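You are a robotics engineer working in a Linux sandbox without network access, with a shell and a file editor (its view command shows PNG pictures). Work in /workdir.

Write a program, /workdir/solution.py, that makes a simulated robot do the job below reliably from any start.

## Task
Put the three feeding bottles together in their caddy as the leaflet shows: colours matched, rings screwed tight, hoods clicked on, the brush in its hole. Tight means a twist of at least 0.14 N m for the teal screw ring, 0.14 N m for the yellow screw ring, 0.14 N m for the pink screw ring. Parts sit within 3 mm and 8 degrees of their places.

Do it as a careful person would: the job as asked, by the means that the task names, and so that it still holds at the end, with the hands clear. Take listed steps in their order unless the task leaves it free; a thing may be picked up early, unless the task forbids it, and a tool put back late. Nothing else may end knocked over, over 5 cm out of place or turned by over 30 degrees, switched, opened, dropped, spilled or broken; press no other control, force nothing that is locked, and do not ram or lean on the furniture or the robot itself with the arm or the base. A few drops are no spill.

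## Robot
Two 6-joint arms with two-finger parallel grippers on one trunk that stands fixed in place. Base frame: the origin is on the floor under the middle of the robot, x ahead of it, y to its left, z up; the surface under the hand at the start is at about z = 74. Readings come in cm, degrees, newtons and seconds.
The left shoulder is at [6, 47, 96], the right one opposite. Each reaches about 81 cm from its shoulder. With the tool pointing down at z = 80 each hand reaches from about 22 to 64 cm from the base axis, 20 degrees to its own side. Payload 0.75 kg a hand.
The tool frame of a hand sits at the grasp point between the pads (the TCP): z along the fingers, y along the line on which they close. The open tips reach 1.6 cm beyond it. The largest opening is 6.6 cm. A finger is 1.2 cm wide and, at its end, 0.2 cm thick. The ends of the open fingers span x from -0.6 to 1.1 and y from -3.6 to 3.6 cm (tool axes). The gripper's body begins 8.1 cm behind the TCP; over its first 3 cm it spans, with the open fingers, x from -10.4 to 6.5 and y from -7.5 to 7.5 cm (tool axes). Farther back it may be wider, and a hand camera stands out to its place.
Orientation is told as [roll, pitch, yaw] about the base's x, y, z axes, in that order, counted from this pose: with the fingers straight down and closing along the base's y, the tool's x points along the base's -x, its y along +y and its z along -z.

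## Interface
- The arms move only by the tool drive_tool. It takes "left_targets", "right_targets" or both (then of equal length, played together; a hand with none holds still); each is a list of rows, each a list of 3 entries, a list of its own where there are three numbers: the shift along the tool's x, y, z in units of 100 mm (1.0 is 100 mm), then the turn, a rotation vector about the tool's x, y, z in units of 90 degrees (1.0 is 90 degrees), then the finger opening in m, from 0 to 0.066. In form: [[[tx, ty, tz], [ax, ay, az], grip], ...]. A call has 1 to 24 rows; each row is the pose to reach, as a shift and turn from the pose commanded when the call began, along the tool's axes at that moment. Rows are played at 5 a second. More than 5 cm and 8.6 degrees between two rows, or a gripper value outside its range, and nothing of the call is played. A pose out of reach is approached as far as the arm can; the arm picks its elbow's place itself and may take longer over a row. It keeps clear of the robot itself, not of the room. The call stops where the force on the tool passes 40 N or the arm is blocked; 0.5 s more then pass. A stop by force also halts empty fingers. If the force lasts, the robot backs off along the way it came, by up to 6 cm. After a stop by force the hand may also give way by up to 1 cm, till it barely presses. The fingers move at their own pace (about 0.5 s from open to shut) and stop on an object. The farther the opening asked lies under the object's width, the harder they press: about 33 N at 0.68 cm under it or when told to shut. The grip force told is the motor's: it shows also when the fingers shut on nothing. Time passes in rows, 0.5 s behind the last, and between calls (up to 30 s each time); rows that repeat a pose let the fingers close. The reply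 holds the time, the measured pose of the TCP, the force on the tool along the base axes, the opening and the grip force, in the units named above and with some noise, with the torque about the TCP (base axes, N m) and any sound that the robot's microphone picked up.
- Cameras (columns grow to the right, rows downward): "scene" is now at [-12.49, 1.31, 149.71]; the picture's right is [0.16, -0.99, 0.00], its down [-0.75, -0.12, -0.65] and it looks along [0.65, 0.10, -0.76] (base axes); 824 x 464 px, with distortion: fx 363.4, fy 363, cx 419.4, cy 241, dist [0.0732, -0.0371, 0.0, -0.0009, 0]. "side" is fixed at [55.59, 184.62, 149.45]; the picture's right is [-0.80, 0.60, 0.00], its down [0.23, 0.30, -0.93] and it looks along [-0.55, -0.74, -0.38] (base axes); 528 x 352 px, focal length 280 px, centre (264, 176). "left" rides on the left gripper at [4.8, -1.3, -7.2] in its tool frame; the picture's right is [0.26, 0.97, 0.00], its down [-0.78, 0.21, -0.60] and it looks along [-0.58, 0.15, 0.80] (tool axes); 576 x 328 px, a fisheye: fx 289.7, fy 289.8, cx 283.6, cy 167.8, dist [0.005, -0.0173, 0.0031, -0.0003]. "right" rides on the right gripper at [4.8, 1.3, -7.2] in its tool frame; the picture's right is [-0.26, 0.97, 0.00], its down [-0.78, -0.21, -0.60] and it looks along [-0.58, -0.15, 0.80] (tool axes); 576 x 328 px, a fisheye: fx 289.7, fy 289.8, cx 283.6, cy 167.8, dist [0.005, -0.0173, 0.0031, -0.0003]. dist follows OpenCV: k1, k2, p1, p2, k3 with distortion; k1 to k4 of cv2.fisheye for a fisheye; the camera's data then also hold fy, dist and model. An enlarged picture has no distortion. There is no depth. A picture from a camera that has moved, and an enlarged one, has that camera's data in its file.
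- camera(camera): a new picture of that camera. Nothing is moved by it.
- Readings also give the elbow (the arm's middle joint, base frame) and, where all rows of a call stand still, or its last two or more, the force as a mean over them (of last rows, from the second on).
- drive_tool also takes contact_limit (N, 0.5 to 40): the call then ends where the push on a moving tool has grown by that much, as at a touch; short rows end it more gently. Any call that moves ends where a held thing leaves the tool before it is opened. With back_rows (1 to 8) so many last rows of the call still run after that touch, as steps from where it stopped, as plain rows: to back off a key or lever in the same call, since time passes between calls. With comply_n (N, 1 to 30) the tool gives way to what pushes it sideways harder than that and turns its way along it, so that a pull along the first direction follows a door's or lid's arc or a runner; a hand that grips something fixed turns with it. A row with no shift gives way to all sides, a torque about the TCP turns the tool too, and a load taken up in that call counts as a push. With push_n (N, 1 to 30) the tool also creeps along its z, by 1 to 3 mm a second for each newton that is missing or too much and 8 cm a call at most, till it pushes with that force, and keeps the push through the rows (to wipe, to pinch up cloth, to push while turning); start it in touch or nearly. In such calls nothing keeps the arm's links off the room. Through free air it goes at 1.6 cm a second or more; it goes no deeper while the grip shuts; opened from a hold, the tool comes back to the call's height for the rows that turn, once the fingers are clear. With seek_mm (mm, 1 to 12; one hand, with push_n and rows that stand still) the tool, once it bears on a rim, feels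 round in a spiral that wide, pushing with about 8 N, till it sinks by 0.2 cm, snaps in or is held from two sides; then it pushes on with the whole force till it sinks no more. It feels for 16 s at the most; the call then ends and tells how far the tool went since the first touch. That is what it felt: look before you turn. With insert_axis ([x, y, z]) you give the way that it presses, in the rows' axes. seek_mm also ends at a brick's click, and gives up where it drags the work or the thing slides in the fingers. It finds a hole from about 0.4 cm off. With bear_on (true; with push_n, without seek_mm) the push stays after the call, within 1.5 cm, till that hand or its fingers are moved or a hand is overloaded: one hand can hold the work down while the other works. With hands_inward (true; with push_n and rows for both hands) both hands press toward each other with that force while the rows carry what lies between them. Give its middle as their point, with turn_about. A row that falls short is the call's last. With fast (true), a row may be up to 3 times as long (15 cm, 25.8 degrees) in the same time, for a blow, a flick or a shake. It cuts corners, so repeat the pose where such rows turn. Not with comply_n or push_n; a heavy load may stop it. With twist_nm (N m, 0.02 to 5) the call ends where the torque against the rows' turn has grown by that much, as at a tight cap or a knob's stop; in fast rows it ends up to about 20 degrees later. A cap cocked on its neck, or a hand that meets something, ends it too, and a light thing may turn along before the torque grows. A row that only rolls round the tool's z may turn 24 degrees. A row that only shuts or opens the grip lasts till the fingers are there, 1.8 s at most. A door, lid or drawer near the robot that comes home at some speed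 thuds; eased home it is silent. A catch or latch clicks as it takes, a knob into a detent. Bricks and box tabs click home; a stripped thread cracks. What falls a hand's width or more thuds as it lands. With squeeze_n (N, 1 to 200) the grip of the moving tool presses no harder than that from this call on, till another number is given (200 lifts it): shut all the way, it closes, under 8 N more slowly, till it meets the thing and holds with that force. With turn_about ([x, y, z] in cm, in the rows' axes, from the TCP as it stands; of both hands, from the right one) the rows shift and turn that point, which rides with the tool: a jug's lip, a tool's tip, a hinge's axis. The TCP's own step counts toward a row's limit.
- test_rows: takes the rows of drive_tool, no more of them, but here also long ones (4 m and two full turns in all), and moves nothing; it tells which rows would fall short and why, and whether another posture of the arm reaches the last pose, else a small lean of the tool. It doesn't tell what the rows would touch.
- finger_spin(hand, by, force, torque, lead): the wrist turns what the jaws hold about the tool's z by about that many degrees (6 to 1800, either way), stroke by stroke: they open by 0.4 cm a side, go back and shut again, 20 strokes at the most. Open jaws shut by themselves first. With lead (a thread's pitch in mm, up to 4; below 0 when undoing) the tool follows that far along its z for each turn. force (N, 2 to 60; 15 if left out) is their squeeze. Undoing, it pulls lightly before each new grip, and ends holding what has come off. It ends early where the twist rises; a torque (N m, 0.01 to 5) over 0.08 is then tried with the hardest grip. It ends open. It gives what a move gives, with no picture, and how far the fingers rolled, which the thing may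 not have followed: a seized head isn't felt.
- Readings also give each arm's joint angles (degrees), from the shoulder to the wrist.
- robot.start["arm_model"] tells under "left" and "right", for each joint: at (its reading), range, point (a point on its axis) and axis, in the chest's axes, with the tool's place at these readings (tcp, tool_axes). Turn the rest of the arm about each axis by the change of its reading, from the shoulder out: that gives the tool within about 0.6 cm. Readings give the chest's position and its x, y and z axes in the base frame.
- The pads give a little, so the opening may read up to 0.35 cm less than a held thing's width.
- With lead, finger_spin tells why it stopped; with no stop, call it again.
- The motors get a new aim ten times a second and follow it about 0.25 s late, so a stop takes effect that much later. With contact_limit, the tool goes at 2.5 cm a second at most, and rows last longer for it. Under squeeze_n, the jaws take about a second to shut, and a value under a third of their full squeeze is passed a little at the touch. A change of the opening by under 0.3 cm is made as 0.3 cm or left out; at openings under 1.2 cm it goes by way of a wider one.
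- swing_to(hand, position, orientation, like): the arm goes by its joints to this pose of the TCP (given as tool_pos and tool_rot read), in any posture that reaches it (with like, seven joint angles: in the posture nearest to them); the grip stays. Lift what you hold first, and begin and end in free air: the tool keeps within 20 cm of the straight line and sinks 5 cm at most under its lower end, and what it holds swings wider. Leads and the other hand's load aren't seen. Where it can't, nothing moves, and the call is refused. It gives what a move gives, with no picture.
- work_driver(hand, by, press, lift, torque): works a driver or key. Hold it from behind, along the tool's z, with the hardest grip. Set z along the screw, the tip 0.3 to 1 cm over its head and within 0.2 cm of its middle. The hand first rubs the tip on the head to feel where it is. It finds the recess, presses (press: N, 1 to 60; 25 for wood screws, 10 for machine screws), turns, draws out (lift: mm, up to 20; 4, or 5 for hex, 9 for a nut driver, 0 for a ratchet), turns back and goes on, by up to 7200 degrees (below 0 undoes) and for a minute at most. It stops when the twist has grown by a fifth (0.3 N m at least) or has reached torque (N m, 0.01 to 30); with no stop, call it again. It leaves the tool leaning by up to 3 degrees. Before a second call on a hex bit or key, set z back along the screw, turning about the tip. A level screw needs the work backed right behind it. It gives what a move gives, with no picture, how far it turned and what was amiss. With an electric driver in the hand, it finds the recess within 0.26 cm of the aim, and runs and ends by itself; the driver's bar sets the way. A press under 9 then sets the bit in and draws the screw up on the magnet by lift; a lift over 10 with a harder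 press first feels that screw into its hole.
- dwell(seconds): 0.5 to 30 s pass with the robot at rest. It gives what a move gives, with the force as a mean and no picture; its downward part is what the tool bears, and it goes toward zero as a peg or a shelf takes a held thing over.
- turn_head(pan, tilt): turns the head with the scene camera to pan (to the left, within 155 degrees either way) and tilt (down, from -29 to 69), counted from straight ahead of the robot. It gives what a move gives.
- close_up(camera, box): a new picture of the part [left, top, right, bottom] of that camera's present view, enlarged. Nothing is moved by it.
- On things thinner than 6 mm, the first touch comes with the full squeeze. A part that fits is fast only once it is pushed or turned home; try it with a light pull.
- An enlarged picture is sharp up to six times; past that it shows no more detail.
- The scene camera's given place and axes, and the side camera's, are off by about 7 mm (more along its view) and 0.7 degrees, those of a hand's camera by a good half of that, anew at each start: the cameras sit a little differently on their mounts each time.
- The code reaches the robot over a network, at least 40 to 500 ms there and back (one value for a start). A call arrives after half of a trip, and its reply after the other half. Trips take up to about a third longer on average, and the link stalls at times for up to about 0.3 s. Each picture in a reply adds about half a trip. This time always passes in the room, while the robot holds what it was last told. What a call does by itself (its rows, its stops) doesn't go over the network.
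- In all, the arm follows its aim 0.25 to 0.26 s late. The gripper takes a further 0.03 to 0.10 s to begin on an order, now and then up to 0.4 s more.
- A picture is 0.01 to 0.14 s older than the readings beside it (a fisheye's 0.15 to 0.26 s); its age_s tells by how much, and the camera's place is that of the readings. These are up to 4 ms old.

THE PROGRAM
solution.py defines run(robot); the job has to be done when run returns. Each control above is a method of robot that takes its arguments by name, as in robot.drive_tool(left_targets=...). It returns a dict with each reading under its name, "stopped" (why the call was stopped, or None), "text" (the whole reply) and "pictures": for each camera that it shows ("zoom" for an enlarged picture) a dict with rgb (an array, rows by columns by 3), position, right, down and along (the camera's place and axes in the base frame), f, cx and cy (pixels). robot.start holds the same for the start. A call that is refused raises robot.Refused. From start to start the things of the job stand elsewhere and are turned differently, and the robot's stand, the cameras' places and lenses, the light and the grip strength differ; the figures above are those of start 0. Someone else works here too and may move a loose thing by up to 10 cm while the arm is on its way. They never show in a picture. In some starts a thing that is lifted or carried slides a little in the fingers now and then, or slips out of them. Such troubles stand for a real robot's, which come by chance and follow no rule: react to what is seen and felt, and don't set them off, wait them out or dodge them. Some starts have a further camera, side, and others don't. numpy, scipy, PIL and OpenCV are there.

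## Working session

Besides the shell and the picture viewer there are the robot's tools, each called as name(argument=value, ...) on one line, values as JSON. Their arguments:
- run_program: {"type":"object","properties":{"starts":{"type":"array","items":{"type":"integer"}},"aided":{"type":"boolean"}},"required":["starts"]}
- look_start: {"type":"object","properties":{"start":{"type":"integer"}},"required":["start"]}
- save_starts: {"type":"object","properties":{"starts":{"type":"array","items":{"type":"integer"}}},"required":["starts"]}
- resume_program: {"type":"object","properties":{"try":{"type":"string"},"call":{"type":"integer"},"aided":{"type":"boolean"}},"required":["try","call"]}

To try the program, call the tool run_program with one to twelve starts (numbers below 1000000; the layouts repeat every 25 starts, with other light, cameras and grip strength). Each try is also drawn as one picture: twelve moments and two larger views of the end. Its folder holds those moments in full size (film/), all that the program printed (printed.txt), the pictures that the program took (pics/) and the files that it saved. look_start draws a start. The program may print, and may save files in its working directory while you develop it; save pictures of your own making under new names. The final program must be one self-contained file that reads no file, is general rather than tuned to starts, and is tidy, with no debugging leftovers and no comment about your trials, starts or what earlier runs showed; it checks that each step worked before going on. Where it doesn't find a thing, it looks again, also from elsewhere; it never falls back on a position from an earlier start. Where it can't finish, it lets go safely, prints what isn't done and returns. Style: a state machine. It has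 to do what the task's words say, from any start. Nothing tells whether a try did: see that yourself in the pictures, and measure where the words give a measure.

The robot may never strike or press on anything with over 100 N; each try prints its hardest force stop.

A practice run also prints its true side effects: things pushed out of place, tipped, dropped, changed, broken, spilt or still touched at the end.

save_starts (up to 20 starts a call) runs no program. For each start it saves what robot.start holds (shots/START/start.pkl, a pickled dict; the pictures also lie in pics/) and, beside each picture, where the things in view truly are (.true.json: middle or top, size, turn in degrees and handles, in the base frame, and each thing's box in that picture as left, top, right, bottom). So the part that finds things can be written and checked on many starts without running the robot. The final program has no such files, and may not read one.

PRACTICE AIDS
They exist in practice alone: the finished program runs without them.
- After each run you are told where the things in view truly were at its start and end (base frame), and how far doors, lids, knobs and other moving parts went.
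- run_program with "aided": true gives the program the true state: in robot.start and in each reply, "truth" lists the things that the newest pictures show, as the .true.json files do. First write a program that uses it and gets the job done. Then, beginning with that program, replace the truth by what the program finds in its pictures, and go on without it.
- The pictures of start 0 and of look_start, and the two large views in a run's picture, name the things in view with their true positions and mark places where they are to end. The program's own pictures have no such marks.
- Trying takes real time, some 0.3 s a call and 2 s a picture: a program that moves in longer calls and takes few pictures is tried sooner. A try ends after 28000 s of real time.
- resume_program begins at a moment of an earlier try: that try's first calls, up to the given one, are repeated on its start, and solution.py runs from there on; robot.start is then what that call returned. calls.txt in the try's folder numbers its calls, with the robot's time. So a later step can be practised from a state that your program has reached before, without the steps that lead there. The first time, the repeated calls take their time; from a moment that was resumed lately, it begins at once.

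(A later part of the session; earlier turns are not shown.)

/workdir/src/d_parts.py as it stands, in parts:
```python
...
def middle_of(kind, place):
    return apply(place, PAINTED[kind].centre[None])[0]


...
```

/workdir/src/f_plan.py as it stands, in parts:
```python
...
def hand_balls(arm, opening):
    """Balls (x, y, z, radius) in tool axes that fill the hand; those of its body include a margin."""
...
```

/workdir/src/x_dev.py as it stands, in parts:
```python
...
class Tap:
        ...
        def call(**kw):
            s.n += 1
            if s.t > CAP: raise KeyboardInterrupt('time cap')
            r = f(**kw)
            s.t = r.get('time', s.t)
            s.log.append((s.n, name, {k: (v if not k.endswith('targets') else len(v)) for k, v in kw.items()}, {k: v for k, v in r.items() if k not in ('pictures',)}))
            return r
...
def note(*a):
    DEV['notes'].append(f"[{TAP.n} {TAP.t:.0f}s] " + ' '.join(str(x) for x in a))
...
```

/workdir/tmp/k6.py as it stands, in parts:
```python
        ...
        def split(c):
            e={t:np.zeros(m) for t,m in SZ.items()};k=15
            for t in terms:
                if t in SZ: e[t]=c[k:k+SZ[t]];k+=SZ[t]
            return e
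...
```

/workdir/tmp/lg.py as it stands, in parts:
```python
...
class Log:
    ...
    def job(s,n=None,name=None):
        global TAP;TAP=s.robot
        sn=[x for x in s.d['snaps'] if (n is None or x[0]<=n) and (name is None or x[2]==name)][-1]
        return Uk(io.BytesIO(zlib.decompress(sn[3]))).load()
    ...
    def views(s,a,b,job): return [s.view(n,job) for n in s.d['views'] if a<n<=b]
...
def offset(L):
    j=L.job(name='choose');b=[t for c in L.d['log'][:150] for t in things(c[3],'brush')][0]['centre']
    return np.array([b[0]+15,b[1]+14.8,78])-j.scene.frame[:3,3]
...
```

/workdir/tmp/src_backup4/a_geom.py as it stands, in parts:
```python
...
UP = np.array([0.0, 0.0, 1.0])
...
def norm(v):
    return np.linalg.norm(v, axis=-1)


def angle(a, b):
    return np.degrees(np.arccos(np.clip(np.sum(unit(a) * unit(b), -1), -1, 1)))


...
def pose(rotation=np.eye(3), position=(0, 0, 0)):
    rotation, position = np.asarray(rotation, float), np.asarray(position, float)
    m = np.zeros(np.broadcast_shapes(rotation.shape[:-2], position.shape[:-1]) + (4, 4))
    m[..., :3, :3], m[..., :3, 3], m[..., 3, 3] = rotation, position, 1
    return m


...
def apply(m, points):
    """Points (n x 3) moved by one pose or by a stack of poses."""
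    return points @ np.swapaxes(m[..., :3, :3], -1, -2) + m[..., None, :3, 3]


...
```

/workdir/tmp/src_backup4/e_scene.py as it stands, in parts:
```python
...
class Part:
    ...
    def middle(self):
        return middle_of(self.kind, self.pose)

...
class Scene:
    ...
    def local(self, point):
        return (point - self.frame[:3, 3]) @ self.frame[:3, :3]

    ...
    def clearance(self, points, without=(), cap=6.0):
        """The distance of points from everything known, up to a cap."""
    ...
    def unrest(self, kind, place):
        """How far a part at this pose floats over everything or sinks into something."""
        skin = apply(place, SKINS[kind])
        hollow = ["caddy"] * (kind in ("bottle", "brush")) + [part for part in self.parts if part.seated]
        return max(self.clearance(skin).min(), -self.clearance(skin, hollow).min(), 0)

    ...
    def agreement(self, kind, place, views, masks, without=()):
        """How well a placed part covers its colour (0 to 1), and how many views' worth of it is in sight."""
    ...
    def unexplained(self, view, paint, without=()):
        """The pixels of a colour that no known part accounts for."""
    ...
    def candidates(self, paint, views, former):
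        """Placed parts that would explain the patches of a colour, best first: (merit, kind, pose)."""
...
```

```bash
cd /workdir && cat src/d_parts.py; cat src/e_scene.py
```

```text
# ---------------------------------------------------------------- the parts

class Shape:
    """A solid of revolution about z, given by its outline of (radius, height) points."""

    STEP, FLOOR = 0.05, -8.0

    def __init__(self, outline):
        self.outline = a = np.array(outline, float)
        self.width = a[:, 0].max()
        self.centre = np.array([0, 0, (a[:, 1].min() + a[:, 1].max()) / 2])
        self.radius = norm(a - self.centre[1:]).max()
        grid = np.stack(np.meshgrid(np.arange(0, 11, self.STEP), np.arange(self.FLOOR, 20, self.STEP)), -1)
        least, inside = np.full(grid.shape[:2], np.inf), np.zeros(grid.shape[:2], bool)
        for p, q in zip(a, np.roll(a, -1, 0)):
            if p[0] > 0 or q[0] > 0:
                share = np.clip((grid - p) @ (q - p) / ((q - p) @ (q - p)), 0, 1)
                least = np.minimum(least, norm(grid - p - share[..., None] * (q - p)))
            if p[1] != q[1]:
                share = (grid[..., 1] + 1e-6 - p[1]) / (q[1] - p[1])
                inside ^= (share >= 0) & (share < 1) & (grid[..., 0] < p[0] + share * (q[0] - p[0]))
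        self.table = np.where(inside, -least, least).astype(np.float32)

    def distance(self, points):
        """Signed distance of points in the shape's own axes."""
        at = [(points[..., 2] - self.FLOOR) / self.STEP, np.hypot(points[..., 0], points[..., 1]) / self.STEP]
        return map_coordinates(self.table, at, order=1, mode="nearest", prefilter=False)

    def graze(self, eyes, rays, step=0.16):
        """How near each ray passes (below zero: through it), where, and the normal there; in own axes."""
        eyes = np.broadcast_to(eyes, rays.shape)
        depth = np.sum((self.centre - eyes) * rays, -1)
        rows = np.arange(len(rays))
        for offsets in (np.arange(-self.radius, self.radius + step, step), np.linspace(-step, step, 9)):
            depths = depth[:, None] + offsets
            d = self.distance(eyes[:, None] + depths[..., None] * rays[:, None])
            depth = depths[rows, d.argmin(1)]
        touch = eyes + depth[:, None] * rays
        across = unit(np.cross(rays, [0.31, 0.52, 0.79]))
        normal = sum(way * (self.distance(touch + 0.03 * way) - self.distance(touch - 0.03 * way))[:, None] / 0.06
                     for way in (across, np.cross(rays, across)))
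        return d.min(1), touch, normal

    def skin(self, spacing):
        """Points spread over the surface."""
        points = []
        for p, q in zip(self.outline, self.outline[1:]):
            for r, z in np.linspace(p, q, int(norm(q - p) / spacing) + 1, endpoint=False):
                count = int(2 * math.pi * r / spacing) + 1
                points.append(about(2, np.arange(count) * 360 / count)[:, :, 0] * r + [0, 0, z])
        return np.vstack(points)


class Sleeve:
    """The coloured cup round a bottle's foot. Only its outside shows; the clear wall bleaches the rest."""

    width, low, high = 2.725, 0.05, 4.62
    centre = np.array([0, 0, (low + high) / 2])
    radius = math.hypot(width, (high - low) / 2)

    def graze(self, eyes, rays, step=None):
        eyes = np.broadcast_to(eyes, rays.shape)
        level = np.maximum(norm(rays[:, :2]), 1e-3)
        nearest = eyes - rays * (np.sum(eyes[:, :2] * rays[:, :2], 1) / level ** 2)[:, None]
        aside = norm(nearest[:, :2])
        chord = rays * (np.sqrt(np.maximum(self.width ** 2 - aside ** 2, 0)) / level)[:, None]
        entry, leaving = nearest - chord, nearest + chord
        by_bottom = (eyes[:, 2] < self.low) & (entry[:, 2] < self.centre[2])
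        entry = np.where(by_bottom[:, None], leaving, entry)
        entry[by_bottom, 2] = np.minimum(entry[by_bottom, 2], self.centre[2] - 0.01)
        outward = unit(entry * [1, 1, 0])
        rim = unit(np.cross(rays, np.cross(UP, outward)))
        rim = rim * np.sign(rim[:, 2:] * (entry[:, 2:] - self.centre[2]))
        end = np.where(entry[:, 2] > self.centre[2], self.high, self.low)
        over = (entry[:, 2] - end) * rim[:, 2]
        at_rim = (over > aside - self.width)[:, None]
        return (np.maximum(over, aside - self.width),
                np.where(at_rim, self.width * outward + end[:, None] * UP, nearest),
                np.where(at_rim, rim, unit(nearest * [1, 1, 0])))


OUTLINES = {
    "bottle": [(0, 0), (2.5, 0), (2.7, 0.2), (2.7, 8.2), (2.1, 9.3), (2.1, 10.8), (1.7, 10.8), (1.7, 9.2),
               (2.4, 8.0), (2.4, 0.3), (0, 0.3)],
    "vent": [(0, 0), (0.3, 0), (0.4, 0.12), (0.4, 5.4), (1.45, 5.4), (1.65, 5.7), (1.65, 6.2), (2.0, 6.2),
             (2.0, 6.5), (1.06, 6.5), (1.06, 7.28), (0.9, 7.5), (0, 7.5)],
    "teat": [(0, 0), (2.02, 0), (2.02, 0.3), (1.5, 0.33), (1.515, 1.4), (1.43, 1.66), (0.66, 2.48), (0.55, 2.69),
             (0.52, 3.17), (0.6, 3.57), (0.57, 3.75), (0.3, 4.02), (0, 4.02)],
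    "ring": [(2.15, 0), (2.52, 0), (2.585, 0.08), (2.59, 1.88), (2.51, 2.02), (2.21, 2.02), (2.21, 2.62),
             (2.13, 2.71), (1.545, 2.72), (1.55, 2.3), (2.0, 2.3), (2.15, 1.9)],
    "hood": [(0, 0), (2.5, 0), (2.565, 0.04), (2.565, 2.96), (2.1, 3.86), (1.88, 4.13), (1.64, 4.24), (0, 4.24)],
    "brush": [(0, 0), (0.45, 0), (0.6, 0.2), (0.6, 6.6), (0.3, 7.5), (0.15, 8.2), (1.0, 8.3), (1.0, 10.2),
              (0.4, 11.8), (0, 11.8)],
}
BODIES = {kind: Shape(outline) for kind, outline in OUTLINES.items()}
SOLID_BOTTLE = Shape(OUTLINES["bottle"][:6] + [(0, 10.8)])
PAINTED = dict(BODIES, bottle=Sleeve(), brush=Shape(OUTLINES["brush"][:5] + [(0, 7.5)]))
OPAQUE = dict(PAINTED, ring=Shape([(0, 0)] + OUTLINES["ring"][1:8] + [(0, 2.72)]))
RING_MOUTH = OUTLINES["ring"][8]
TEAT_WIDTH, VENT_CAP = 2.96, 2.1
PAINTS = {"bottle": COLOURS, "vent": ["purple"] * 3, "teat": ["tan"] * 3, "ring": COLOURS, "hood": COLOURS,
          "brush": ["orange"]}
SKINS = {kind: shape.skin(0.6) for kind, shape in BODIES.items()}
# The ways in which a part can rest on a level top: the angle of its axis from the vertical.
RESTS = {"bottle": (0, 90), "vent": (75, 0), "teat": (0, 113), "ring": (0, 180, 90), "hood": (0, 180, 90),
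         "brush": (0, 88)}


def resting(kind, place, tilt, azimuth=0.0):
    """The pose of a part that rests with its middle over a place on a level top."""
    axes = about(2, azimuth) @ about(1, tilt)
    middle = axes @ BODIES[kind].centre
    return pose(axes, np.asarray(place) - [middle[0], middle[1], (SKINS[kind] @ axes[2]).min()])


def fit_shape(shape, start, eyes, rays, scales, spread=(3, 3, 3, 30, 30, 30)):
    """Move a shape till the rays graze it; spread tells how far it may lie from its start.

    All outlines may lie a pixel or so too far in or out. Gives the pose and the share of the rays that fit."""
    middle = pose(position=shape.centre)
    first = at = start @ middle
    stiffness = np.diag(np.r_[spread, 0.001] ** -2)
    for scale in scales:
        axes = at[:3, :3]
        own_eyes, own_rays = (eyes - at[:3, 3]) @ axes + shape.centre, rays @ axes
        miss, touch, normal = shape.graze(own_eyes, own_rays, max(0.12, min(scale, 0.3)))
        slope = np.c_[normal @ axes.T, np.radians(np.cross(touch - shape.centre, normal)) @ axes.T,
                      norm(touch - own_eyes)]
        weight = 60 / len(rays) / scale ** 2 / (1 + (miss / scale) ** 2) ** 2
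        drift = np.r_[at[:3, 3] - first[:3, 3], turn_of(axes @ first[:3, :3].T), 0]
        at = nudged(at, np.linalg.solve(slope.T @ (weight[:, None] * slope) + stiffness,
                                        slope.T @ (weight * miss) - stiffness @ drift)[:6])
    return at @ inverse(middle), np.mean(1 / (1 + (miss / scale) ** 2))


def edge_rays(views, masks, centre, radius, most):
    """Eyes and rays of the masks' outlines that pass near a point."""
    eyes, rays = [np.zeros((0, 3))], [np.zeros((0, 3))]
    for view, mask in zip(views, masks):
        found = view.rays(view.outline(mask))
        found = found[(norm(np.cross(centre - view.eye, found)) < radius) & (found @ (centre - view.eye) > 0)]
        rays.append(found[np.random.default_rng(0).permutation(len(found))[:most]])
        eyes.append(np.tile(view.eye, (len(rays[-1]), 1)))
    return np.vstack(eyes), np.vstack(rays)


def middle_of(kind, place):
    return apply(place, PAINTED[kind].centre[None])[0]


def passing(shape, place, eye, rays, within=0.7):
    """For each ray: how near it passes a placed shape, and at what depth."""
    centre = apply(place, shape.centre[None])[0] - eye
    miss, depth = norm(np.cross(centre, rays)) - shape.radius, rays @ centre
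    near = (miss < within) & (depth > 0)
    miss[~near] = np.maximum(miss[~near], within)
    if near.any():
        own_eye = (eye - place[:3, 3]) @ place[:3, :3]
        miss[near], touch, _ = shape.graze(own_eye, rays[near] @ place[:3, :3], 0.25)
        depth[near] = norm(touch - own_eye)
    return miss, depth


def refined(kind, place, views, masks, spread, scales=(0.4, 0.25, 0.15, 0.1, 0.07, 0.05, 0.05)):
    """A part's pose fitted to the outlines near it, and the share of them that fits."""
    shape = PAINTED[kind]
    eyes, rays = edge_rays(views, masks, middle_of(kind, place), shape.radius + 0.3 + 2 * scales[0],
                           60 + 240 // len(views))
    return fit_shape(shape, place, eyes, rays, scales, spread) if len(rays) > 15 else (place, 0.0)


def contour(kind, eye):
    """Points on a part's edges as an eye sees them, their normals, and which are outermost; in own axes."""
    shape = OPAQUE[kind]
    steps = np.linspace(-1.15, 1.15, 56) * (shape.radius + 0.2)
    spots = np.stack(np.meshgrid(steps, steps, [0]), -1).reshape(-1, 3)
    rays = unit(shape.centre + spots @ frame_on(shape.centre - eye).T - eye)
    miss, touch, normals = shape.graze(eye, rays, 0.25)
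    near = (miss > 0.02) & (miss < 0.02 + steps[1] - steps[0])
    normals = unit(normals[near])
    points = eye + rays[near] * norm(touch[near] - eye)[:, None] - miss[near, None] * normals
    exact = abs(shape.graze(eye, unit(points - eye))[0]) < 0.015
    points, normals = points[exact], normals[exact]
    if kind == "ring" and eye[2] > RING_MOUTH[1] + 0.12 * norm(eye):
        out = about(2, np.arange(0, 360, 6))[:, :, 0]
        mouth = RING_MOUTH[0] * out + RING_MOUTH[1] * UP
        inward = unit(np.cross(mouth - eye, np.cross(UP, out)))
        inward *= -np.sign(np.sum(inward * out, 1))[:, None]
        points, normals = np.vstack([points, mouth]), np.vstack([normals, inward])
    return points, normals, np.arange(len(points)) < exact.sum()


def edges_near(view, paint, points, normals, outermost, scale):
    """For points on a contour: how far out the picture shows the edge of a colour, and how surely (0 to 1)."""
    at = view.pixels(points)
    out = 100 * (view.pixels(points + 0.01 * normals) - at)
    width = max(scale * np.median(norm(out)), 1.5)
    offsets = np.arange(-int(2 * width) - 7, int(2 * width) + 8)
    lines = at[:, None] + offsets[:, None] * unit(out)[:, None]
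    along = unit(out)[:, None, ::-1] * [1, -1]
    shades = [view.sample(view.smooth, lines + k * along) for k in (-3, -1.5, 0, 1.5, 3)]
    rise = norm(np.gradient(np.mean(shades, 0), axis=1))
    askew = norm(shades[3] + shades[4] - shades[0] - shades[1]) / 6
    sharp = rise - (np.roll(rise, 4, 1) + np.roll(rise, -4, 1)) / 2 - askew
    peaks = (rise >= np.roll(rise, 1, 1)) & (rise > np.roll(rise, -1, 1)) & (abs(offsets) <= offsets[-1] - 6)
    colour = view.sample(view.tint(paint), lines)
    inner, outer = [(np.roll(colour, 3 * way, 1) + np.roll(colour, 5 * way, 1)) / 2 for way in (1, -1)]
    merit = (peaks * np.clip(sharp / 0.012, 0, 1) * np.clip(inner / 0.2 - 0.3, 0, 1)
             * np.clip(2.2 - 2 * outermost[:, None] * outer / (inner + 0.01), 0.2, 1))
    best = np.argmax(merit * np.exp(-0.5 * (offsets / (1.5 * width)) ** 2), 1)
    return (offsets[0] + peak_of(rise, best)) / norm(out), merit[np.arange(len(at)), best]


def turned_over(kind, place):
    return place @ pose(about(0, 180), 2 * PAINTED[kind].centre)


def right_way_round(kind, place, views):
    """A lying bottle's sleeve looks much alike both ways round; the clear body tells which is right."""
    if kind != "bottle" or abs(place[2, 2]) > 0.7:
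        return place
    heights = np.linspace(5.0, 10.6, 28)
    widths = np.interp(heights, [8.2, 9.3], [2.7, 2.05])

    def evidence(bottle):
        steps, line = [], apply(bottle, heights[:, None] * UP)
        for view in views:
            across = unit(np.cross(bottle[:3, 2], line - view.eye))
            for side in (1, -1):
                offsets = side * (widths[:, None] + np.linspace(-0.3, 0.2, 9))
                pixels = view.pixels(line[:, None] + offsets[..., None] * across[:, None])
                shades = view.sample(view.hsv[2], pixels)[view.shows(~view.blind, pixels).all(1)]
                steps += list(abs(shades[:, 2:] - shades[:, :-2]).max(1))
        return np.percentile(steps, 40) if len(steps) > 10 else 0.012

    return max((place, turned_over(kind, place)), key=evidence)


# ---------------------------------------------------------------- the scene

# The caddy stands on a mat that carries three pegs and the brush's stand (in the caddy's first axes).
MAT_LOW, MAT_HIGH = np.array([-22.2, -38.3, -4.0]), np.array([10.9, 33.6, -3.0])
PEG = Shape([(0, 0), (1.05, 0), (1.05, 5.5), (0, 5.5)])
BRUSH_STAND = Shape([(0.65, 0), (1.2, 0), (1.2, 2), (0.65, 2)])
POSTS = [(PEG, (-16.0, 20.25)), (PEG, (-5.5, 20.25)), (PEG, (5.0, 20.25)), (BRUSH_STAND, (-15.0, -14.8))]
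# The leaflet leans back; its axes start at the middle one of the three discs printed on it.
DISC_LEVEL, DISC_RADIUS, DISC_PITCH, LEAFLET_LEAN = 1.15, 1.6, 5.1, 29
LEAFLET_LOW, LEAFLET_HIGH = np.array([0, -12.4, -5.8]), np.array([12, 29.8, 25.0])
# The plate that carries the arms, with the margin that the robot keeps from it (in the base frame).
ROBOT_PLATE = np.array([[-25, -64, 70], [17.8, 64, 83.8]])
# Room that is kept out of until it has been seen.
UNSEEN = np.array([[-35, -70, -4], [40, 70, 9.5]])
LEAFLET_UNSEEN = np.array([[16, -40, -4], [40, 40, 22]])
# Swings and slides in the fingers from which a held part is looked for.
SLIPS = [(0, 0), (14, 0), (-14, 0), (0, 0.7), (0, -0.7), (30, 0), (-30, 0)]


class Part:
    def __init__(self, kind, paint):
        self.kind, self.paint = kind, paint
        self.pose = None
        self.seated = False
        self.hole = None
        self.fast = False
        self.turned = self.pushes = 0

    def __str__(self):
        return f"{self.paint} {self.kind}"

    @property
    def middle(self):
        return middle_of(self.kind, self.pose)

    @property
    def done(self):
        return self.seated and (self.fast or self.kind not in ("ring", "hood"))


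class Scene:
    """What is known of the work place: the fixtures and where each part is."""

    def __init__(self, caddy):
        self.parts = [Part(kind, paint) for kind, paints in PAINTS.items() for paint in paints]
        self.boxes = {"unseen": (caddy, *UNSEEN), "leaflet": (caddy, *LEAFLET_UNSEEN)}
        self.anchor(caddy)
< truncated lines 288-337 >
...st = np.minimum(flat[:, 2] - self.table, cap) if "table" not in without else np.full(len(flat), cap)
        for name, (place, low, high) in self.boxes.items():
            if name not in without:
                beyond = abs(apply(inverse(place), flat) - (low + high) / 2) - (high - low) / 2
                near = np.maximum(np.maximum(beyond[:, 0], beyond[:, 1]), beyond[:, 2]) < cap
                beyond = beyond[near]
                least[near] = np.minimum(least[near], norm(np.maximum(beyond, 0)) + np.minimum(beyond.max(1), 0))
        x, y, z = flat.T.copy()
        for shape, place in self.solids(without):
            centre, reach = apply(place, shape.centre[None])[0], shape.radius + cap
            near = np.flatnonzero(z < centre[2] + reach)
            near = near[(x[near] - centre[0]) ** 2 + (y[near] - centre[1]) ** 2 < reach ** 2]
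            if len(near):
                least[near] = np.minimum(least[near], shape.distance(apply(inverse(place), flat[near])))
        return least.reshape(points.shape[:-1])

    def hidden(self, eye, rays, depths, without=()):
        """Which rays meet something known before their depth."""
        blocked = np.zeros(len(rays), bool)
        for shape, place in self.solids(without):
            miss, depth = passing(shape, place, eye, rays, 0.1)
            blocked |= (miss < 0.1) & (depth < depths)
        for name, (place, low, high) in self.boxes.items():
            way = rays @ place[:3, :3] + 1e-9
            crossings = (np.array([low, high])[:, None] - apply(inverse(place), eye[None])) / way
            enters, leaves = crossings.min(0).max(1), crossings.max(0).min(1)
            blocked |= (enters < leaves) & (enters > 0) & (enters < depths) & (name not in without)
        return blocked

    def in_sight(self, arm, tool, gap, points, without=()):
        """Which points the hand's camera shows from a tool pose."""
        eye = (tool @ arm.camera_mount())[:3, 3]
        return (in_picture(arm, tool, gap, points)
                & ~self.hidden(eye, unit(points - eye), norm(points - eye) - 0.4, without))

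    def unrest(self, kind, place):
        """How far a part at this pose floats over everything or sinks into something."""
        skin = apply(place, SKINS[kind])
        hollow = ["caddy"] * (kind in ("bottle", "brush")) + [part for part in self.parts if part.seated]
        return max(self.clearance(skin).min(), -self.clearance(skin, hollow).min(), 0)

    # -- measuring a part by its edges

    def traced(self, part, place, view, scale):
        """The points of a placed part's contour that a view shows, their normals, their misses and their merits."""
        back = np.linalg.inv(place)
        points, normals, outermost = contour(part.kind, apply(back, view.eye[None])[0])
        points, normals = apply(place, points), unit(normals @ back[:3, :3])
        shown = view.inside(view.pixels(points), 8) & self.in_sight(view.arm, view.tool, view.gap, points, [part])
        if shown.sum() < 10:
            return np.zeros((0, 3)), np.zeros((0, 3)), np.zeros(0), np.zeros(0)
        points, normals = points[shown], normals[shown]
        return points, normals, *edges_near(view, part.paint, points, normals, outermost[shown], scale)

    def tracked(self, part, start, views, spread, axes=np.eye(3), squash=np.eye(4)):
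        """A part's pose fitted to the edges near a start, and the share of its contour that fits.

        spread tells how far it may lie from the start, in the given axes."""
        middle = pose(position=PAINTED[part.kind].centre)
        first = at = start @ middle
        basis = np.kron(np.eye(2), axes)
        stiffness = basis @ np.diag(np.array(spread, float) ** -2) @ basis.T
        for scale in (0.3, 0.2, 0.12, 0.08, 0.05, 0.035, 0.025, 0.025):
            found = [self.traced(part, squash @ at @ inverse(middle), view, scale) for view in views]
            points, normals, miss, merit = map(np.concatenate, zip(*found))
            if not len(points):
                return start, 0.0
            slope = np.c_[normals, np.radians(np.cross(points - at[:3, 3], normals))]
            drift, step = np.r_[at[:3, 3] - first[:3, 3], turn_of(at[:3, :3] @ first[:3, :3].T)], np.zeros(6)
            for _ in range(3):
                fit = 1 / (1 + ((miss - slope @ step) / scale) ** 2)
                weight = 60 / len(miss) * merit * (fit / scale) ** 2
                step = np.linalg.solve(slope.T @ (weight[:, None] * slope) + stiffness,
                                       slope.T @ (weight * miss) - stiffness @ drift)
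            at = nudged(at, step)
        return at @ inverse(middle), np.mean(merit * fit)

    def in_hand(self, part, view):
        """The pose of a part that may have slid or swung between the fingers, and the share that fits."""
        shape, tool, held = PAINTED[part.kind], view.tool, inverse(view.tool) @ part.pose
        pinched = view.gap / TEAT_WIDTH if part.kind == "teat" and 2 < view.gap < TEAT_WIDTH else 1
        squash = tool @ np.diag([1, pinched, 1, 1]) @ inverse(tool)
        eyes, rays = edge_rays([view], [self.unexplained(view, part.paint, [part])], part.middle,
                               shape.radius + 2, 300)
        if len(rays) < 30:
            return part.pose, 0.0
        eyes, rays, best = apply(inverse(tool), eyes), rays @ tool[:3, :3], (part.pose, 0.0)
        for (swing, slide), by_colour in itertools.product(SLIPS, (False, True)):
            start = pose(about(1, swing), [0, 0, slide]) @ held
            if by_colour:
                start = fit_shape(shape, start, eyes, rays, (0.8, 0.5, 0.3, 0.2, 0.12, 0.08), (1, 0.15, 1, 2, 12, 2))[0]
            place, share = self.tracked(part, tool @ start, [view], (0.5, 0.2, 0.5, 3, 8, 3), tool[:3, :3], squash)
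            if share > best[1] + 0.02:
                best = place, share
            if by_colour and best[1] > 0.7:
                break
        return best

    # -- finding the parts

    def agreement(self, kind, place, views, masks, without=()):
        """How well a placed part covers its colour (0 to 1), and how many views' worth of it is in sight."""
        shape, centre = PAINTED[kind], middle_of(kind, place)
        spots = np.stack(np.meshgrid(*[np.linspace(-1, 1, 30) * (shape.radius + 0.6)] * 2, [0]), -1).reshape(-1, 3)
        hits = total = sight = 0.0
        for view, mask in zip(views, masks):
            points = centre + spots @ frame_on(centre - view.eye).T
            if not view.inside(view.pixels(points)).any():
                continue
            miss, depth = passing(shape, place, view.eye, unit(points - view.eye))
            points, miss, depth = points[miss < 0.5], miss[miss < 0.5], depth[miss < 0.5]
            pixels, within = view.pixels(points), miss < 0
            painted = view.shows(mask, pixels)
            plain = view.shows(view.readable if kind == "ring" else ~view.blind, pixels)
            if (plain & within).any():
                plain &= (painted & within) | ~self.hidden(view.eye, unit(points - view.eye), depth, without)
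                hits += np.sum(painted & within) / within.sum()
                total += np.sum(plain & (within | painted)) / within.sum()
                sight += np.sum(plain & within) / within.sum()
        return hits / max(total, 0.05), sight

    def unexplained(self, view, paint, without=()):
        """The pixels of a colour that no known part accounts for."""
        mask = view.masks[paint]
        pixels = np.argwhere(mask[1::3, 1::3])
        taken = np.zeros(mask[1::3, 1::3].shape, np.uint8)
        for part in self.parts:
            if part.paint == paint and part.pose is not None and part not in without and len(pixels):
                shape = SOLID_BOTTLE if part.kind == "bottle" else BODIES[part.kind]
                rays = view.rays(3 * pixels[:, ::-1] + 1)
                under = passing(shape, part.pose, view.eye, rays, 0.2)[0] < 0.15
                for upper in without if part.seated else ():
                    under &= passing(BODIES[upper.kind], upper.pose, view.eye, rays)[0] > 0.5
                taken[tuple(pixels[under].T)] = 1
        taken = cv2.dilate(cv2.resize(taken, mask.shape[::-1], interpolation=cv2.INTER_NEAREST), np.ones((5, 5)))
        return mask & (taken == 0)

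    def patches(self, views, masks):
        """The thickest points of coloured patches over the work place, thickest first: (view number, pixel)."""
        found = []
        for number, (view, mask) in enumerate(zip(views, masks)):
            whole = filled(mask).astype(np.uint8)
            thickness = cv2.distanceTransform(whole, cv2.DIST_L2, 3)
            count, labels, stats, _ = cv2.connectedComponentsWithStats(whole)
            for label in np.flatnonzero(stats[1:, 4] > 60) + 1:
                pixel = np.unravel_index(np.argmax(thickness * (labels == label)), mask.shape)
                place = view.on_level(pixel[::-1], self.table + 3)
                scale, local = norm(place - view.eye) / view.lens["f"], self.local(place)
                if (stats[label, 4] * scale ** 2 > 2.4 and thickness[pixel] * scale > 0.3
                        and MAT_LOW[0] - 7 < local[0] < 38 and abs(local[1]) < 66):
                    found.append((-thickness[pixel] * scale, number, pixel[::-1]))
        return [(number, np.array(pixel, float)) for _, number, pixel in sorted(found)]

    def guesses(self, kinds, view, mask, pixel):
        """Placed parts whose outline fits the patch at a pixel of one view: (kind, pose)."""
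        floor = self.floor_at(view.on_level(pixel, self.table + 2.5))
        eyes, rays = edge_rays([view], [mask], view.on_level(pixel, floor + 2), 4 + 3 * ("vent" in kinds), 100)
        fits = {}
        for kind in kinds if len(rays) > 15 else ():
            shape = PAINTED[kind]
            for tilt in RESTS[kind]:
                for azimuth in range(0, 360, 45) if tilt % 180 else [0]:
                    start = resting(kind, [0, 0, floor], tilt, azimuth)
                    thick = apply(start, np.array([[0, 0, 6.2 if kind == "vent" else shape.centre[2]]]))[0]
                    if kind == "bottle":
                        thick -= shape.width * unit(np.cross(start[:3, 2], np.cross(view.rays(pixel), start[:3, 2])))
                    start = shifted(start, view.on_level(pixel, thick[2]) - thick)
                    place, share = fit_shape(shape, start, eyes, rays, (1.2, 0.8, 0.5, 0.3, 0.2, 0.12),
                                             (3, 3, 0.25, 6, 6, 30))
                    fits.setdefault((kind, tilt), []).append((share, kind, place))
        fits = [max(same, key=lambda fit: fit[0]) for same in fits.values()]
        best = max([fit[0] for fit in fits], default=0)
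        return [fit[1:] for fit in fits if fit[0] > max(0.25, 0.7 * best)]

    def judged(self, kind, place, views, masks, **options):
        """A pose fitted to all the views, and its merit; None where it does not hold up."""
        place, share = refined(kind, place, views, masks, **options)
        turned = right_way_round(kind, place, views)
        if turned is not place:
            place, share = refined(kind, turned, views, masks, **options)
        cover, sight = self.agreement(kind, place, views, masks)
        unrest = self.unrest(kind, place)
        if cover < 0.64 or sight < 0.5 or unrest > 0.85:
            return None
        doubt = 0.04 / sight + 0.2 * max(unrest - 0.3, 0)
        return cover + 0.3 * share - doubt + 0.04 * (place[2, 2] > 0.85), kind, place

    def candidates(self, paint, views, former):
        """Placed parts that would explain the patches of a colour, best first: (merit, kind, pose)."""
        masks = [self.unexplained(view, paint) for view in views]
        kinds = [kind for kind in PAINTS if paint in PAINTS[kind]]
        found = [self.judged(kind, place, views, masks, spread=(1, 1, 0.3, 6, 6, 6)) for kind, place in former]
        tried = []
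        for number, pixel in self.patches(views, masks):
            view = views[number]
            spot, ray = view.on_level(pixel, self.table + 3), view.rays(pixel)
            settled = any(fit and fit[0] > 1.05 and norm(np.cross(middle_of(*fit[1:]) - view.eye, ray)) < 3.2
                          for fit in found[len(former):])
            if not settled and sum(norm(spot - old) < 2.5 for old in tried) < 3:
                tried.append(spot)
                found += [self.judged(kind, place, views, masks, spread=(3, 3, 0.6, 10, 10, 10))
                          for kind, place in self.guesses(kinds, view, masks[number], pixel)]
        return sorted(filter(None, found), key=lambda fit: -fit[0])

    def search(self, paint, views, former, out_of_sight):
        """Give the patches of a colour to the parts that are lost or out of sight; gives the parts found."""
        free = [part for part in self.parts if part.paint == paint and (part.pose is None or part in out_of_sight)]
        known = [(part.kind, former[part]) for part in free if part in former]
        found, spots = [], []
        for merit, kind, place in self.candidates(paint, views, known) if free else ():
            spot = middle_of(kind, place)

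            def remoteness(part):
                if part in former:
                    return norm(middle_of(kind, former[part]) - spot)
                return 15 if part.pose is None else 20 + norm(part.middle - spot)

            if all(norm(spot - other) > 3.2 for other in spots):
                spots.append(spot)
                owners = [part for part in free if part.kind == kind and part not in found
                          and (part.pose is None or merit > 0.95)]
                if owners:
                    found.append(min(owners, key=remoteness))
                    found[-1].pose = place
        return found

    def observe(self, views, target=None):
        """Bring the loose parts up to date with these views; gives those that were seen."""
        seen, out_of_sight, former = [], [], {}
        for part in self.parts:
            if part.pose is not None and not part.seated:
                masks = [self.unexplained(view, part.paint, [part]) for view in views]
                cover, sight = self.agreement(part.kind, part.pose, views, masks, [part])
                if sight < 0.5:
                    out_of_sight.append(part)
                elif cover > 0.8 and part is not target:
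                    seen.append(part)
                else:
                    former[part] = part.pose
        for part in former:
            part.pose = None
        paints = dict.fromkeys(part.paint for part in self.parts)
        while paints:
            found = [part for paint in paints for part in self.search(paint, views, former, out_of_sight)]
            seen, out_of_sight = seen + found, [part for part in out_of_sight if part not in found]
            paints = dict.fromkeys(part.paint for part in self.parts if part.pose is None and found)
        return seen
```

```bash
cd /workdir/tmp && export OMP_NUM_THREADS=1 OPENBLAS_NUM_THREADS=1; sed -n 333,350p ../runs/021_start44*/notes.txt | cut -c1-200; cat > t41.py <<'E'
from lg import *
L=Log(21,44);off=offset(L)
j=L.job(799);a=j.arm
print(j.part,j.hold.slant,j.hold.roll,a.opening)
for n in range(794,806):
    c=L.calls.get(n)
    if not c or a.name+'_tool_pos' not in c[3]: continue
    a.note(c[3]);t=a.tool;b=hand_balls(a,a.gap);p=apply(t,b[:,:3]);cl=j.scene.clearance(p,[j.part,'table','mat'])-b[:,3];k=cl.argmin()
    print(n,c[1],t[:3,3].round(2),t[:3,2].round(2),t[:3,0].round(2),'min',cl[k].round(2),b[k],p[k].round(1),c[3][a.name+'_contact_force'],c[3][a.name+'_torque'],a.q.round(0))
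for p in j.scene.parts: print(p,p.middle.round(1))
print(j.scene.caddy[:3,3],off)
for t in L.calls[798][3]['truth']: print(t['name'],t.get('centre'))
E
python3 t41.py; sed -n '/class Scene/,/def hidden/p' ../src/e_scene.py
```

```text
[790 1728s] in place? yellow ring [-0.07 -0.09  0.06] across 0.08 tilt 0.6 share 0.83 cover 0.88 sight 0.80
[790 1728s] STATE choose yellow ring
[790 1728s] move pink ring left 25 0 5.16 hole 2 [53.57  3.73 85.95]
[790 1728s] STATE inspect pink ring
[793 1736s] other way up 0.68 against 0.95
[793 1736s] follow pink ring [43.8  -4.72 75.03] [0.   0.04 1.  ] moved [ 0.   -0.05 -0.02] share 0.95 cover 0.92 sight 1.00
[796 1743s] follow pink ring [43.8  -4.67 75.06] [0.01 0.01 1.  ] moved [0.   0.01 0.04] share 0.74 cover 0.74 sight 1.00
[796 1743s] STATE take pink ring
[799 1747s] follow pink ring [43.81 -4.66 75.08] [ 0.   -0.01  1.  ] moved [ 0.   -0.    0.02] share 0.77 cover 0.98 sight 0.99
[805 1755s] SETBACK row 1 steps farther than a row can; nothing moved
[805 1755s] STATE recover pink ring
[808 1762s] STATE search pink ring
[814 1776s] search pink ring True [44.1  -4.96 76.49] lost []
[814 1776s] STATE choose pink ring
[814 1776s] STATE review pink ring
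[821 1796s] caddy [array([ 0.13, -0.25,  0.19]), array([ 0.15, -0.31,  0.16])]
[821 1796s] in place? teal ring [0.14 0.04 0.08] across 0.16 tilt 0.4 share 0.57 cover 0.95 sight 1.53
[821 1796s] in place? yellow ring [-0.01 -0.08  0.08] across 0.11 tilt 0.3 share 0.50 cover 0.95 sight 1.51
pink ring 25 0 6.6
794 drive_tool [40.68 -4.11 83.56] [ 0.41 -0.09 -0.91] [-0.9   0.09 -0.42] min 1.8 [  0.    0.  -13.    4.2] [35.3 -3.  95.3] [0.8, 0.0, 3.0] [0.07, 0.1, 0.07] [ 62.  52.  55. -22.  57.  65.]
795 dwell [40.67 -4.1  83.51] [ 0.41 -0.09 -0.91] [-0.9   0.09 -0.42] min 1.8 [  0.    0.  -13.    4.2] [35.3 -3.  95.3] [-1.1, 0.0, 2.8] [0.1, 0.1, 0.1] [ 62.  52.  55. -22.  57.  65.]
797 drive_tool [42.49 -4.58 80.76] [ 0.42 -0.07 -0.91] [-0.9   0.1  -0.42] min 1.8 [  0.    0.  -13.    4.2] [37.1 -3.7 92.5] [-5.3, 11.6, 4.6] [-0.11, 0.13, -0.02] [ 61.  58.  47. -22.  59.  63.]
798 dwell [42.49 -4.6  80.76] [ 0.42 -0.07 -0.91] [-0.9   0.1  -0.42] min 1.8 [  0.    0.  -13.    4.2] [37.1 -3.7 92.5] [-5.7, 11.0, 4.5] [-0.06, 0.15, -0.04] [ 61.  58.  47. -22.  59.  63.]
800 drive_tool [42.8  -4.68 80.73] [ 0.43 -0.05 -0.9 ] [-0.9   0.1  -0.43] min 1.8 [  0.    0.  -13.    4.2] [37.2 -4.  92.5] [-6.3, 11.5, 9.8] [-0.29, 0.31, -0.16] [ 61.  60.  44. -23.  61.  62.]
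801 drive_tool [42.77 -4.78 80.71] [ 0.43 -0.05 -0.9 ] [-0.9   0.1  -0.43] min 1.8 [  0.    0.  -13.    4.2] [37.2 -4.1 92.5] [1.0, -0.9, 15.2] [0.14, 0.52, -0.07] [ 61.  60.  43. -23.  61.  63.]
802 drive_tool [43.83 -5.91 80.83] [ 0.45 -0.09 -0.89] [-0.88  0.1  -0.45] min 1.8 [  0.    0.  -13.    4.2] [38.  -4.7 92.4] [-11.7, 18.2, 24.3] [-0.23, 0.58, -0.29] [ 61.  62.  39. -23.  60.  61.]
803 drive_tool [43.76 -5.96 80.92] [ 0.45 -0.09 -0.89] [-0.88  0.11 -0.45] min 1.8 [  0.    0.  -13.    4.2] [38.  -4.8 92.5] [-2.9, 5.0, 5.6] [-0.45, -0.04, -0.3] [ 61.  63.  39. -23.  60.  61.]
804 swing_to [43.73 -5.97 80.97] [ 0.45 -0.09 -0.89] [-0.88  0.11 -0.45] min 1.8 [  0.    0.  -13.    4.2] [37.9 -4.8 92.6] [1.6, -3.0, 2.4] [-0.26, 0.08, -0.13] [ 61.  62.  39. -23.  61.  61.]
teal bottle [53.4 20.7 78. ]
yellow bottle [53.5 12.2 78. ]
pink bottle [53.6  3.7 78. ]
purple vent [53.4 20.7 84. ]
purple vent [53.5 12.2 84. ]
purple vent [53.6  3.7 84. ]
tan teat [53.4 20.7 88.8]
tan teat [53.6  3.7 88.8]
tan teat [53.5 12.2 88.8]
teal ring [53.4 20.7 86.7]
yellow ring [53.5 12.2 86.7]
pink ring [43.8 -4.7 76.4]
teal hood [ 38.3 -24.   77.2]
yellow hood [ 64.4 -28.9  76.2]
pink hood [63.  -5.7 77.2]
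orange brush [ 41.  -10.1  76.2]
[53.49 12.23 78.  ] [ 0.1  -0.44 -0.08]
teal feeding bottle [53.7, 20.3, 81.1]
vent tube [53.6, 3.3, 84.0]
bottle teat [53.7, 20.3, 88.8]
yellow feeding bottle [53.6, 11.7, 81.1]
vent tube [53.7, 20.3, 84.0]
bottle teat [53.6, 11.7, 88.8]
pink feeding bottle [53.6, 3.3, 81.1]
vent tube [53.6, 11.7, 84.0]
bottle teat [53.6, 3.3, 88.8]
teat brush [38.6, -3.6, 80.9]
teal screw ring [53.7, 20.3, 86.7]
teal teat hood [38.2, -24.3, 77.1]
yellow screw ring [53.6, 11.7, 86.7]
yellow teat hood [64.2, -29.4, 76.1]
pink screw ring [43.8, -5.0, 76.3]
pink teat hood [63.0, -6.2, 77.1]
class Scene:
    """What is known of the work place: the fixtures and where each part is."""

    def __init__(self, caddy):
        self.parts = [Part(kind, paint) for kind, paints in PAINTS.items() for paint in paints]
        self.boxes = {"unseen": (caddy, *UNSEEN), "leaflet": (caddy, *LEAFLET_UNSEEN)}
        self.anchor(caddy)

    def anchor(self, caddy):
        """Put the fixtures where this pose of the caddy has them."""
        self.caddy = self.frame = caddy
        self.table, self.mat = caddy[2, 3] + MAT_LOW[2], caddy[2, 3] + MAT_HIGH[2]
        self.boxes.update(caddy=(caddy, CADDY_LOW, CADDY_HIGH), mat=(caddy, MAT_LOW, MAT_HIGH),
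                          robot=(pose(), *ROBOT_PLATE))
        self.posts = [(shape, caddy @ pose(position=[*place, MAT_HIGH[2]])) for shape, place in POSTS]

    def move_caddy(self, caddy):
        """The caddy has slid to this pose, with all that sits in it."""
        for part in self.parts:
            if part.seated:
                part.pose = caddy @ inverse(self.caddy) @ part.pose
        self.caddy = caddy
        self.boxes["caddy"] = (caddy, CADDY_LOW, CADDY_HIGH)

    def local(self, point):
        return (point - self.frame[:3, 3]) @ self.frame[:3, :3]

    def spot(self, x, y, z=MAT_HIGH[2]):
        return self.frame[:3, 3] + self.frame[:3, :3] @ [x, y, z]

    def floor_at(self, point):
        local = self.local(point)[:2]
        return self.mat if np.all((local > MAT_LOW[:2]) & (local < MAT_HIGH[:2])) else self.table

    def find_leaflet(self, views):
        rows = [row_of_dots(view, self.caddy[2, 3] + DISC_LEVEL, DISC_RADIUS, DISC_PITCH) for view in views]
        rows = [row[0] for row in rows if row and 10 < self.local(row[0][:3, 3])[0] < 29]
        if rows:
            row = np.median(rows, 0)
            axes = about(2, math.degrees(math.atan2(row[1, 0], row[0, 0]))) @ about(1, LEAFLET_LEAN)
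            self.boxes["leaflet"] = (pose(axes, row[:3, 3]), LEAFLET_LOW, LEAFLET_HIGH)

    # -- room

    def height(self, points):
        """The distance of points from the table and the mat."""
        return self.clearance(points, ["caddy", "leaflet", "unseen", "robot", PEG, BRUSH_STAND, *self.parts])

    def solids(self, without=()):
        return ([post for post in self.posts if post[0] not in without]
                + [(BODIES[part.kind], part.pose) for part in self.parts
                   if part.pose is not None and part not in without])

    def clearance(self, points, without=(), cap=6.0):
        """The distance of points from everything known, up to a cap."""
        flat = points.reshape(-1, 3)
        least = np.minimum(flat[:, 2] - self.table, cap) if "table" not in without else np.full(len(flat), cap)
        for name, (place, low, high) in self.boxes.items():
            if name not in without:
                beyond = abs(apply(inverse(place), flat) - (low + high) / 2) - (high - low) / 2
                near = np.maximum(np.maximum(beyond[:, 0], beyond[:, 1]), beyond[:, 2]) < cap
                beyond = beyond[near]
                least[near] = np.minimum(least[near], norm(np.maximum(beyond, 0)) + np.minimum(beyond.max(1), 0))
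        x, y, z = flat.T.copy()
        for shape, place in self.solids(without):
            centre, reach = apply(place, shape.centre[None])[0], shape.radius + cap
            near = np.flatnonzero(z < centre[2] + reach)
            near = near[(x[near] - centre[0]) ** 2 + (y[near] - centre[1]) ** 2 < reach ** 2]
            if len(near):
                least[near] = np.minimum(least[near], shape.distance(apply(inverse(place), flat[near])))
        return least.reshape(points.shape[:-1])

    def hidden(self, eye, rays, depths, without=()):
```

```bash
cd /workdir/tmp && export OMP_NUM_THREADS=1 OPENBLAS_NUM_THREADS=1; cat > t42.py <<'E'
from lg import *
for run,sts in [(int(a.split(':')[0]),a.split(':')[1].split(',')) for a in sys.argv[1:]]:
  for st in sts:
    L=Log(run,st);last=None;out=[]
    for s in L.d['snaps']:
        if s[2]!='choose': continue
        j=L.job(s[0],'choose');p=j.scene.parts[-1]
        m=None if p.pose is None else np.r_[j.scene.local(p.middle).round(1),round(angle(p.pose[:3,2],UP))]
        if last is None or m is None or norm((m-last)[:3])>.5: out.append(f'{s[0]}:{m}')
        last=m
    print(st,*out)
E
python3 t42.py 21:41,42,43,44,45,46,47,48,49,54,55,56 20:29,30,31,32,33,34,35,36,37,38,39,40; grep -n "brush" ../runs/021_start44*/notes.txt | cut -c1-200 | head -20
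```

```text
41 149:[-15.1 -14.8   0.5   0. ] 1157:[ -0.1 -15.    1.3   0. ]
42 145:[-15.1 -14.8   0.5   1. ] 1055:[ -0.  -15.1   1.4   0. ]
43 144:[-15.1 -14.8   0.7   1. ] 1161:[-14.6 -24.   -2.1  87. ]
44 154:[-15.  -14.8   0.6   1. ] 338:[-13.5 -21.8  -1.9  72. ] 493:[-12.6 -22.2  -1.8  70. ] 814:[-14.6 -15.4   0.7   7. ] 1164:[  0.3 -15.3   1.4   0. ]
45 142:[-15.1 -14.8   0.6   1. ]
46 195:[-15.1 -14.8   0.6   0. ] 1176:[ -0.  -15.1   1.4   0. ]
47 142:[-15.1 -14.8   0.6   1. ] 1081:[ -0.1 -15.1   1.5   0. ]
48 145:[-15.1 -14.8   0.5   0. ] 1310:[ -0.1 -15.    1.3   0. ]
49 145:[-15.1 -14.8   0.6   0. ] 1122:[ -0.2 -15.3   1.4   0. ]
54 148:[-15.1 -14.8   0.6   0. ] 1058:[ -0.1 -15.    1.5   0. ]
55 147:[-15.1 -14.8   0.5   1. ] 996:[ -0.  -15.    1.3   0. ]
56 146:[-15.  -14.8   0.6   1. ] 1153:[ -0.  -15.1   1.5   0. ]
29 145:[-15.1 -14.8   0.5   0. ] 577:[-14.8 -20.7  -2.   80. ] 633:[-15.2 -14.8   0.5   1. ]
30 195:[-15.1 -14.8   0.5   1. ]
31 146:[-15.1 -14.8   0.6   0. ] 522:[-15.7 -14.1   0.8   3. ] 619:[-15.1 -14.8   0.5   0. ]
32 146:[-15.1 -14.7   0.6   1. ] 1307:[ -0.1 -15.1   1.4   0. ]
33 144:[-15.1 -14.8   0.6   1. ]
34 146:[-15.1 -14.8   0.6   0. ]
35 146:[-15.1 -14.8   0.6   0. ] 782:[-15.7 -14.1   0.8   3. ] 795:[-15.4 -21.8  -2.   72. ] 854:[-15.1 -14.8   0.6   0. ]
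36 144:[-15.1 -14.8   0.7   0. ]
37 143:[-15.  -14.8   0.6   0. ] 1155:[ -0.1 -15.    1.4   0. ]
38 144:[-15.1 -14.8   0.5   0. ] 558:[-15.5 -21.4  -2.   76. ] 741:[-15.2 -14.8   0.5   1. ] 1374:[  0.  -15.1   1.4   0. ]
39 199:[-15.1 -14.8   0.6   1. ]
40 144:[-15.1 -14.8   0.5   1. ]
507:[1130 2445s] move orange brush right 35 0 1.2 hole 2 [53.8  -3.11 75.7 ]
508:[1130 2445s] STATE inspect orange brush
509:[1135 2461s] follow orange brush [38.91 -2.96 75.04] [ 0.12 -0.09  0.99] moved [ 0.38 -0.02 -0.02] share 0.68 cover 0.84 sight 0.88
510:[1138 2467s] follow orange brush [38.68 -2.97 75.14] [ 0.09 -0.09  0.99] moved [-0.32 -0.02  0.11] share 0.63 cover 0.86 sight 0.95
511:[1138 2467s] STATE take orange brush
512:[1141 2471s] follow orange brush [38.68 -2.97 75.14] [ 0.09 -0.09  0.99] moved [-0. -0. -0.] share 0.59 cover 0.87 sight 0.95
515:[1150 2484s] STATE carry orange brush
518:[1156 2497s] STATE insert orange brush
523:[1160 2507s] STATE release orange brush
524:[1164 2514s] in place? orange brush [ 0.25  0.15 -0.  ] across 0.21 tilt 0.8 share 0.81 cover 0.95 sight 0.81
525:[1164 2514s] STATE choose orange brush
526:[1164 2514s] STATE review orange brush
531:[1171 2531s] in place? orange brush [ 0.08 -0.02 -0.05] across 0.06 tilt 0.6 share 0.67 cover 0.86 sight 1.54
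532:[1171 2531s] STATE choose orange brush
533:[1171 2531s] STATE finish orange brush
```

```bash
cd /workdir/tmp && export OMP_NUM_THREADS=1 OPENBLAS_NUM_THREADS=1; grep -n "^\[3[23][0-9] " ../runs/021_start44*/notes.txt | cut -c1-200; cat > t43.py <<'E'
from lg import *
# replay an observe: run start call(end)
def replay(run,st,n):
    L=Log(run,st);S=[s for s in L.d['snaps'] if s[0]<n and s[2] in('search','survey')][-1]
    j=L.job(S[0],S[2]);V=L.views(S[0],n,j);sc=j.scene;p=sc.parts[-1]
    masks=[sc.unexplained(v,p.paint,[p]) for v in V]
    print(st,S[:3],len(V),'agreement',sc.agreement(p.kind,p.pose,V,masks,[p]),[np.round(sc.agreement(p.kind,p.pose,[v],[m],[p]),2) for v,m in zip(V,masks)])
    old=p.pose;p.pose=None
    for m,k,pl in sc.candidates('orange',V,[('brush',old)]): print('  ',round(m,2),sc.local(middle_of(k,pl)).round(1),round(angle(pl[:3,2],UP)),np.round(sc.agreement(k,pl,V,masks),2),round(sc.unrest(k,pl),2))
    return [v.number for v in V]
for a in [(21,44,338),(20,29,577),(20,35,795),(20,38,558),(20,31,522)]: print(replay(*a))
E
python3 t43.py
```

```text
101:[320 725s] line up [-0.09 -0.09  0.  ] -0.056361292597628676 0.24154698513443798
102:[321 728s] line up [ 0.11  0.13 -0.  ] 0.006325220598768055 0.190018253293661
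103:[322 730s] peck 0.0 miss 0 lag 0.15 [0.11 0.05 0.15] [0.4, 1.0, 4.8]
104:[322 730s] STATE release purple vent
105:[326 736s] in place? purple vent [0.12 0.03 0.07] across 0.14 tilt 0.1 share 0.85 cover 0.97 sight 0.94
106:[326 736s] STATE choose purple vent
107:[326 736s] move purple vent left 35 0 2.1 hole 2 [53.43  3.76 80.3 ]
108:[326 736s] STATE inspect purple vent
109:[329 744s] follow purple vent [33.98 31.02 75.37] [0.29 0.91 0.29] moved [-0.44  0.04  0.11] share 0.24 cover 0.62 sight 1.00
110:[329 744s] SETBACK the purple vent is not where it was
111:[329 744s] STATE recover purple vent
112:[332 750s] STATE search purple vent
113:[338 765s] search purple vent True [34.79 34.59 76.34] lost []
114:[338 765s] STATE choose purple vent
115:[338 765s] move purple vent left 35 0 2.1 hole 2 [53.43  3.76 80.3 ]
116:[338 765s] STATE inspect purple vent
44 (332, 750.4, 'search') 2 agreement (np.float64(0.7945205479452054), np.float64(0.8571428571428571)) [array([0.79, 0.86]), array([0., 0.])]
   0.99 [-13.5 -21.8  -1.9] 72 [0.88 0.99] 0.49
   0.94 [-15.  -14.9   0.7] 1 [0.8  0.84] 0.09
   0.91 [-15.1 -14.6   0.8] 1 [0.78 0.85] 0.25
[335, 338]
29 (570, 1056.3, 'search') 2 agreement (np.float64(0.7101449275362319), np.float64(0.8095238095238095)) [array([0.71, 0.81]), array([0., 0.])]
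   0.99 [-14.8 -20.7  -2. ] 80 [0.84 1.  ] 0.19
   0.86 [-15.1 -15.    0.5] 0 [0.75 0.81] 0.21
   0.78 [-15.2 -14.4   0.8] 1 [0.68 0.81] 0.25
[574, 577]
35 (789, 1575.0, 'search') 2 agreement (np.float64(0.19130434782608693), np.float64(0.9545454545454546)) [array([0.19, 0.95]), array([0., 0.])]
   1.06 [-15.4 -21.8  -2. ] 72 [0.93 1.  ] 0.48
   0.95 [-15.1 -14.8   0.7] 0 [0.83 0.84] 0.02
[792, 795]
38 (550, 1025.2, 'search') 2 agreement (np.float64(0.7702702702702703), np.float64(0.8275862068965517)) [array([0.77, 0.83]), array([0., 0.])]
   1.05 [-15.5 -21.4  -2. ] 76 [0.93 0.99] 0.39
   0.94 [-15.1 -14.6   0.5] 1 [0.79 0.79] 0.29
   0.81 [-15.1 -13.8   0.8] 1 [0.66 0.95] 0.25
[555, 558]
31 (516, 932.8, 'search') 2 agreement (np.float64(0.7888641425389755), np.float64(1.200534759358289)) [array([0.38, 0.38]), array([0.98, 0.82])]
   0.86 [-15.7 -14.1   0.8] 3 [0.69 1.16] 0.25
   0.85 [-15.1 -14.8   0.6] 1 [0.72 1.24] 0.11
[519, 522]
```

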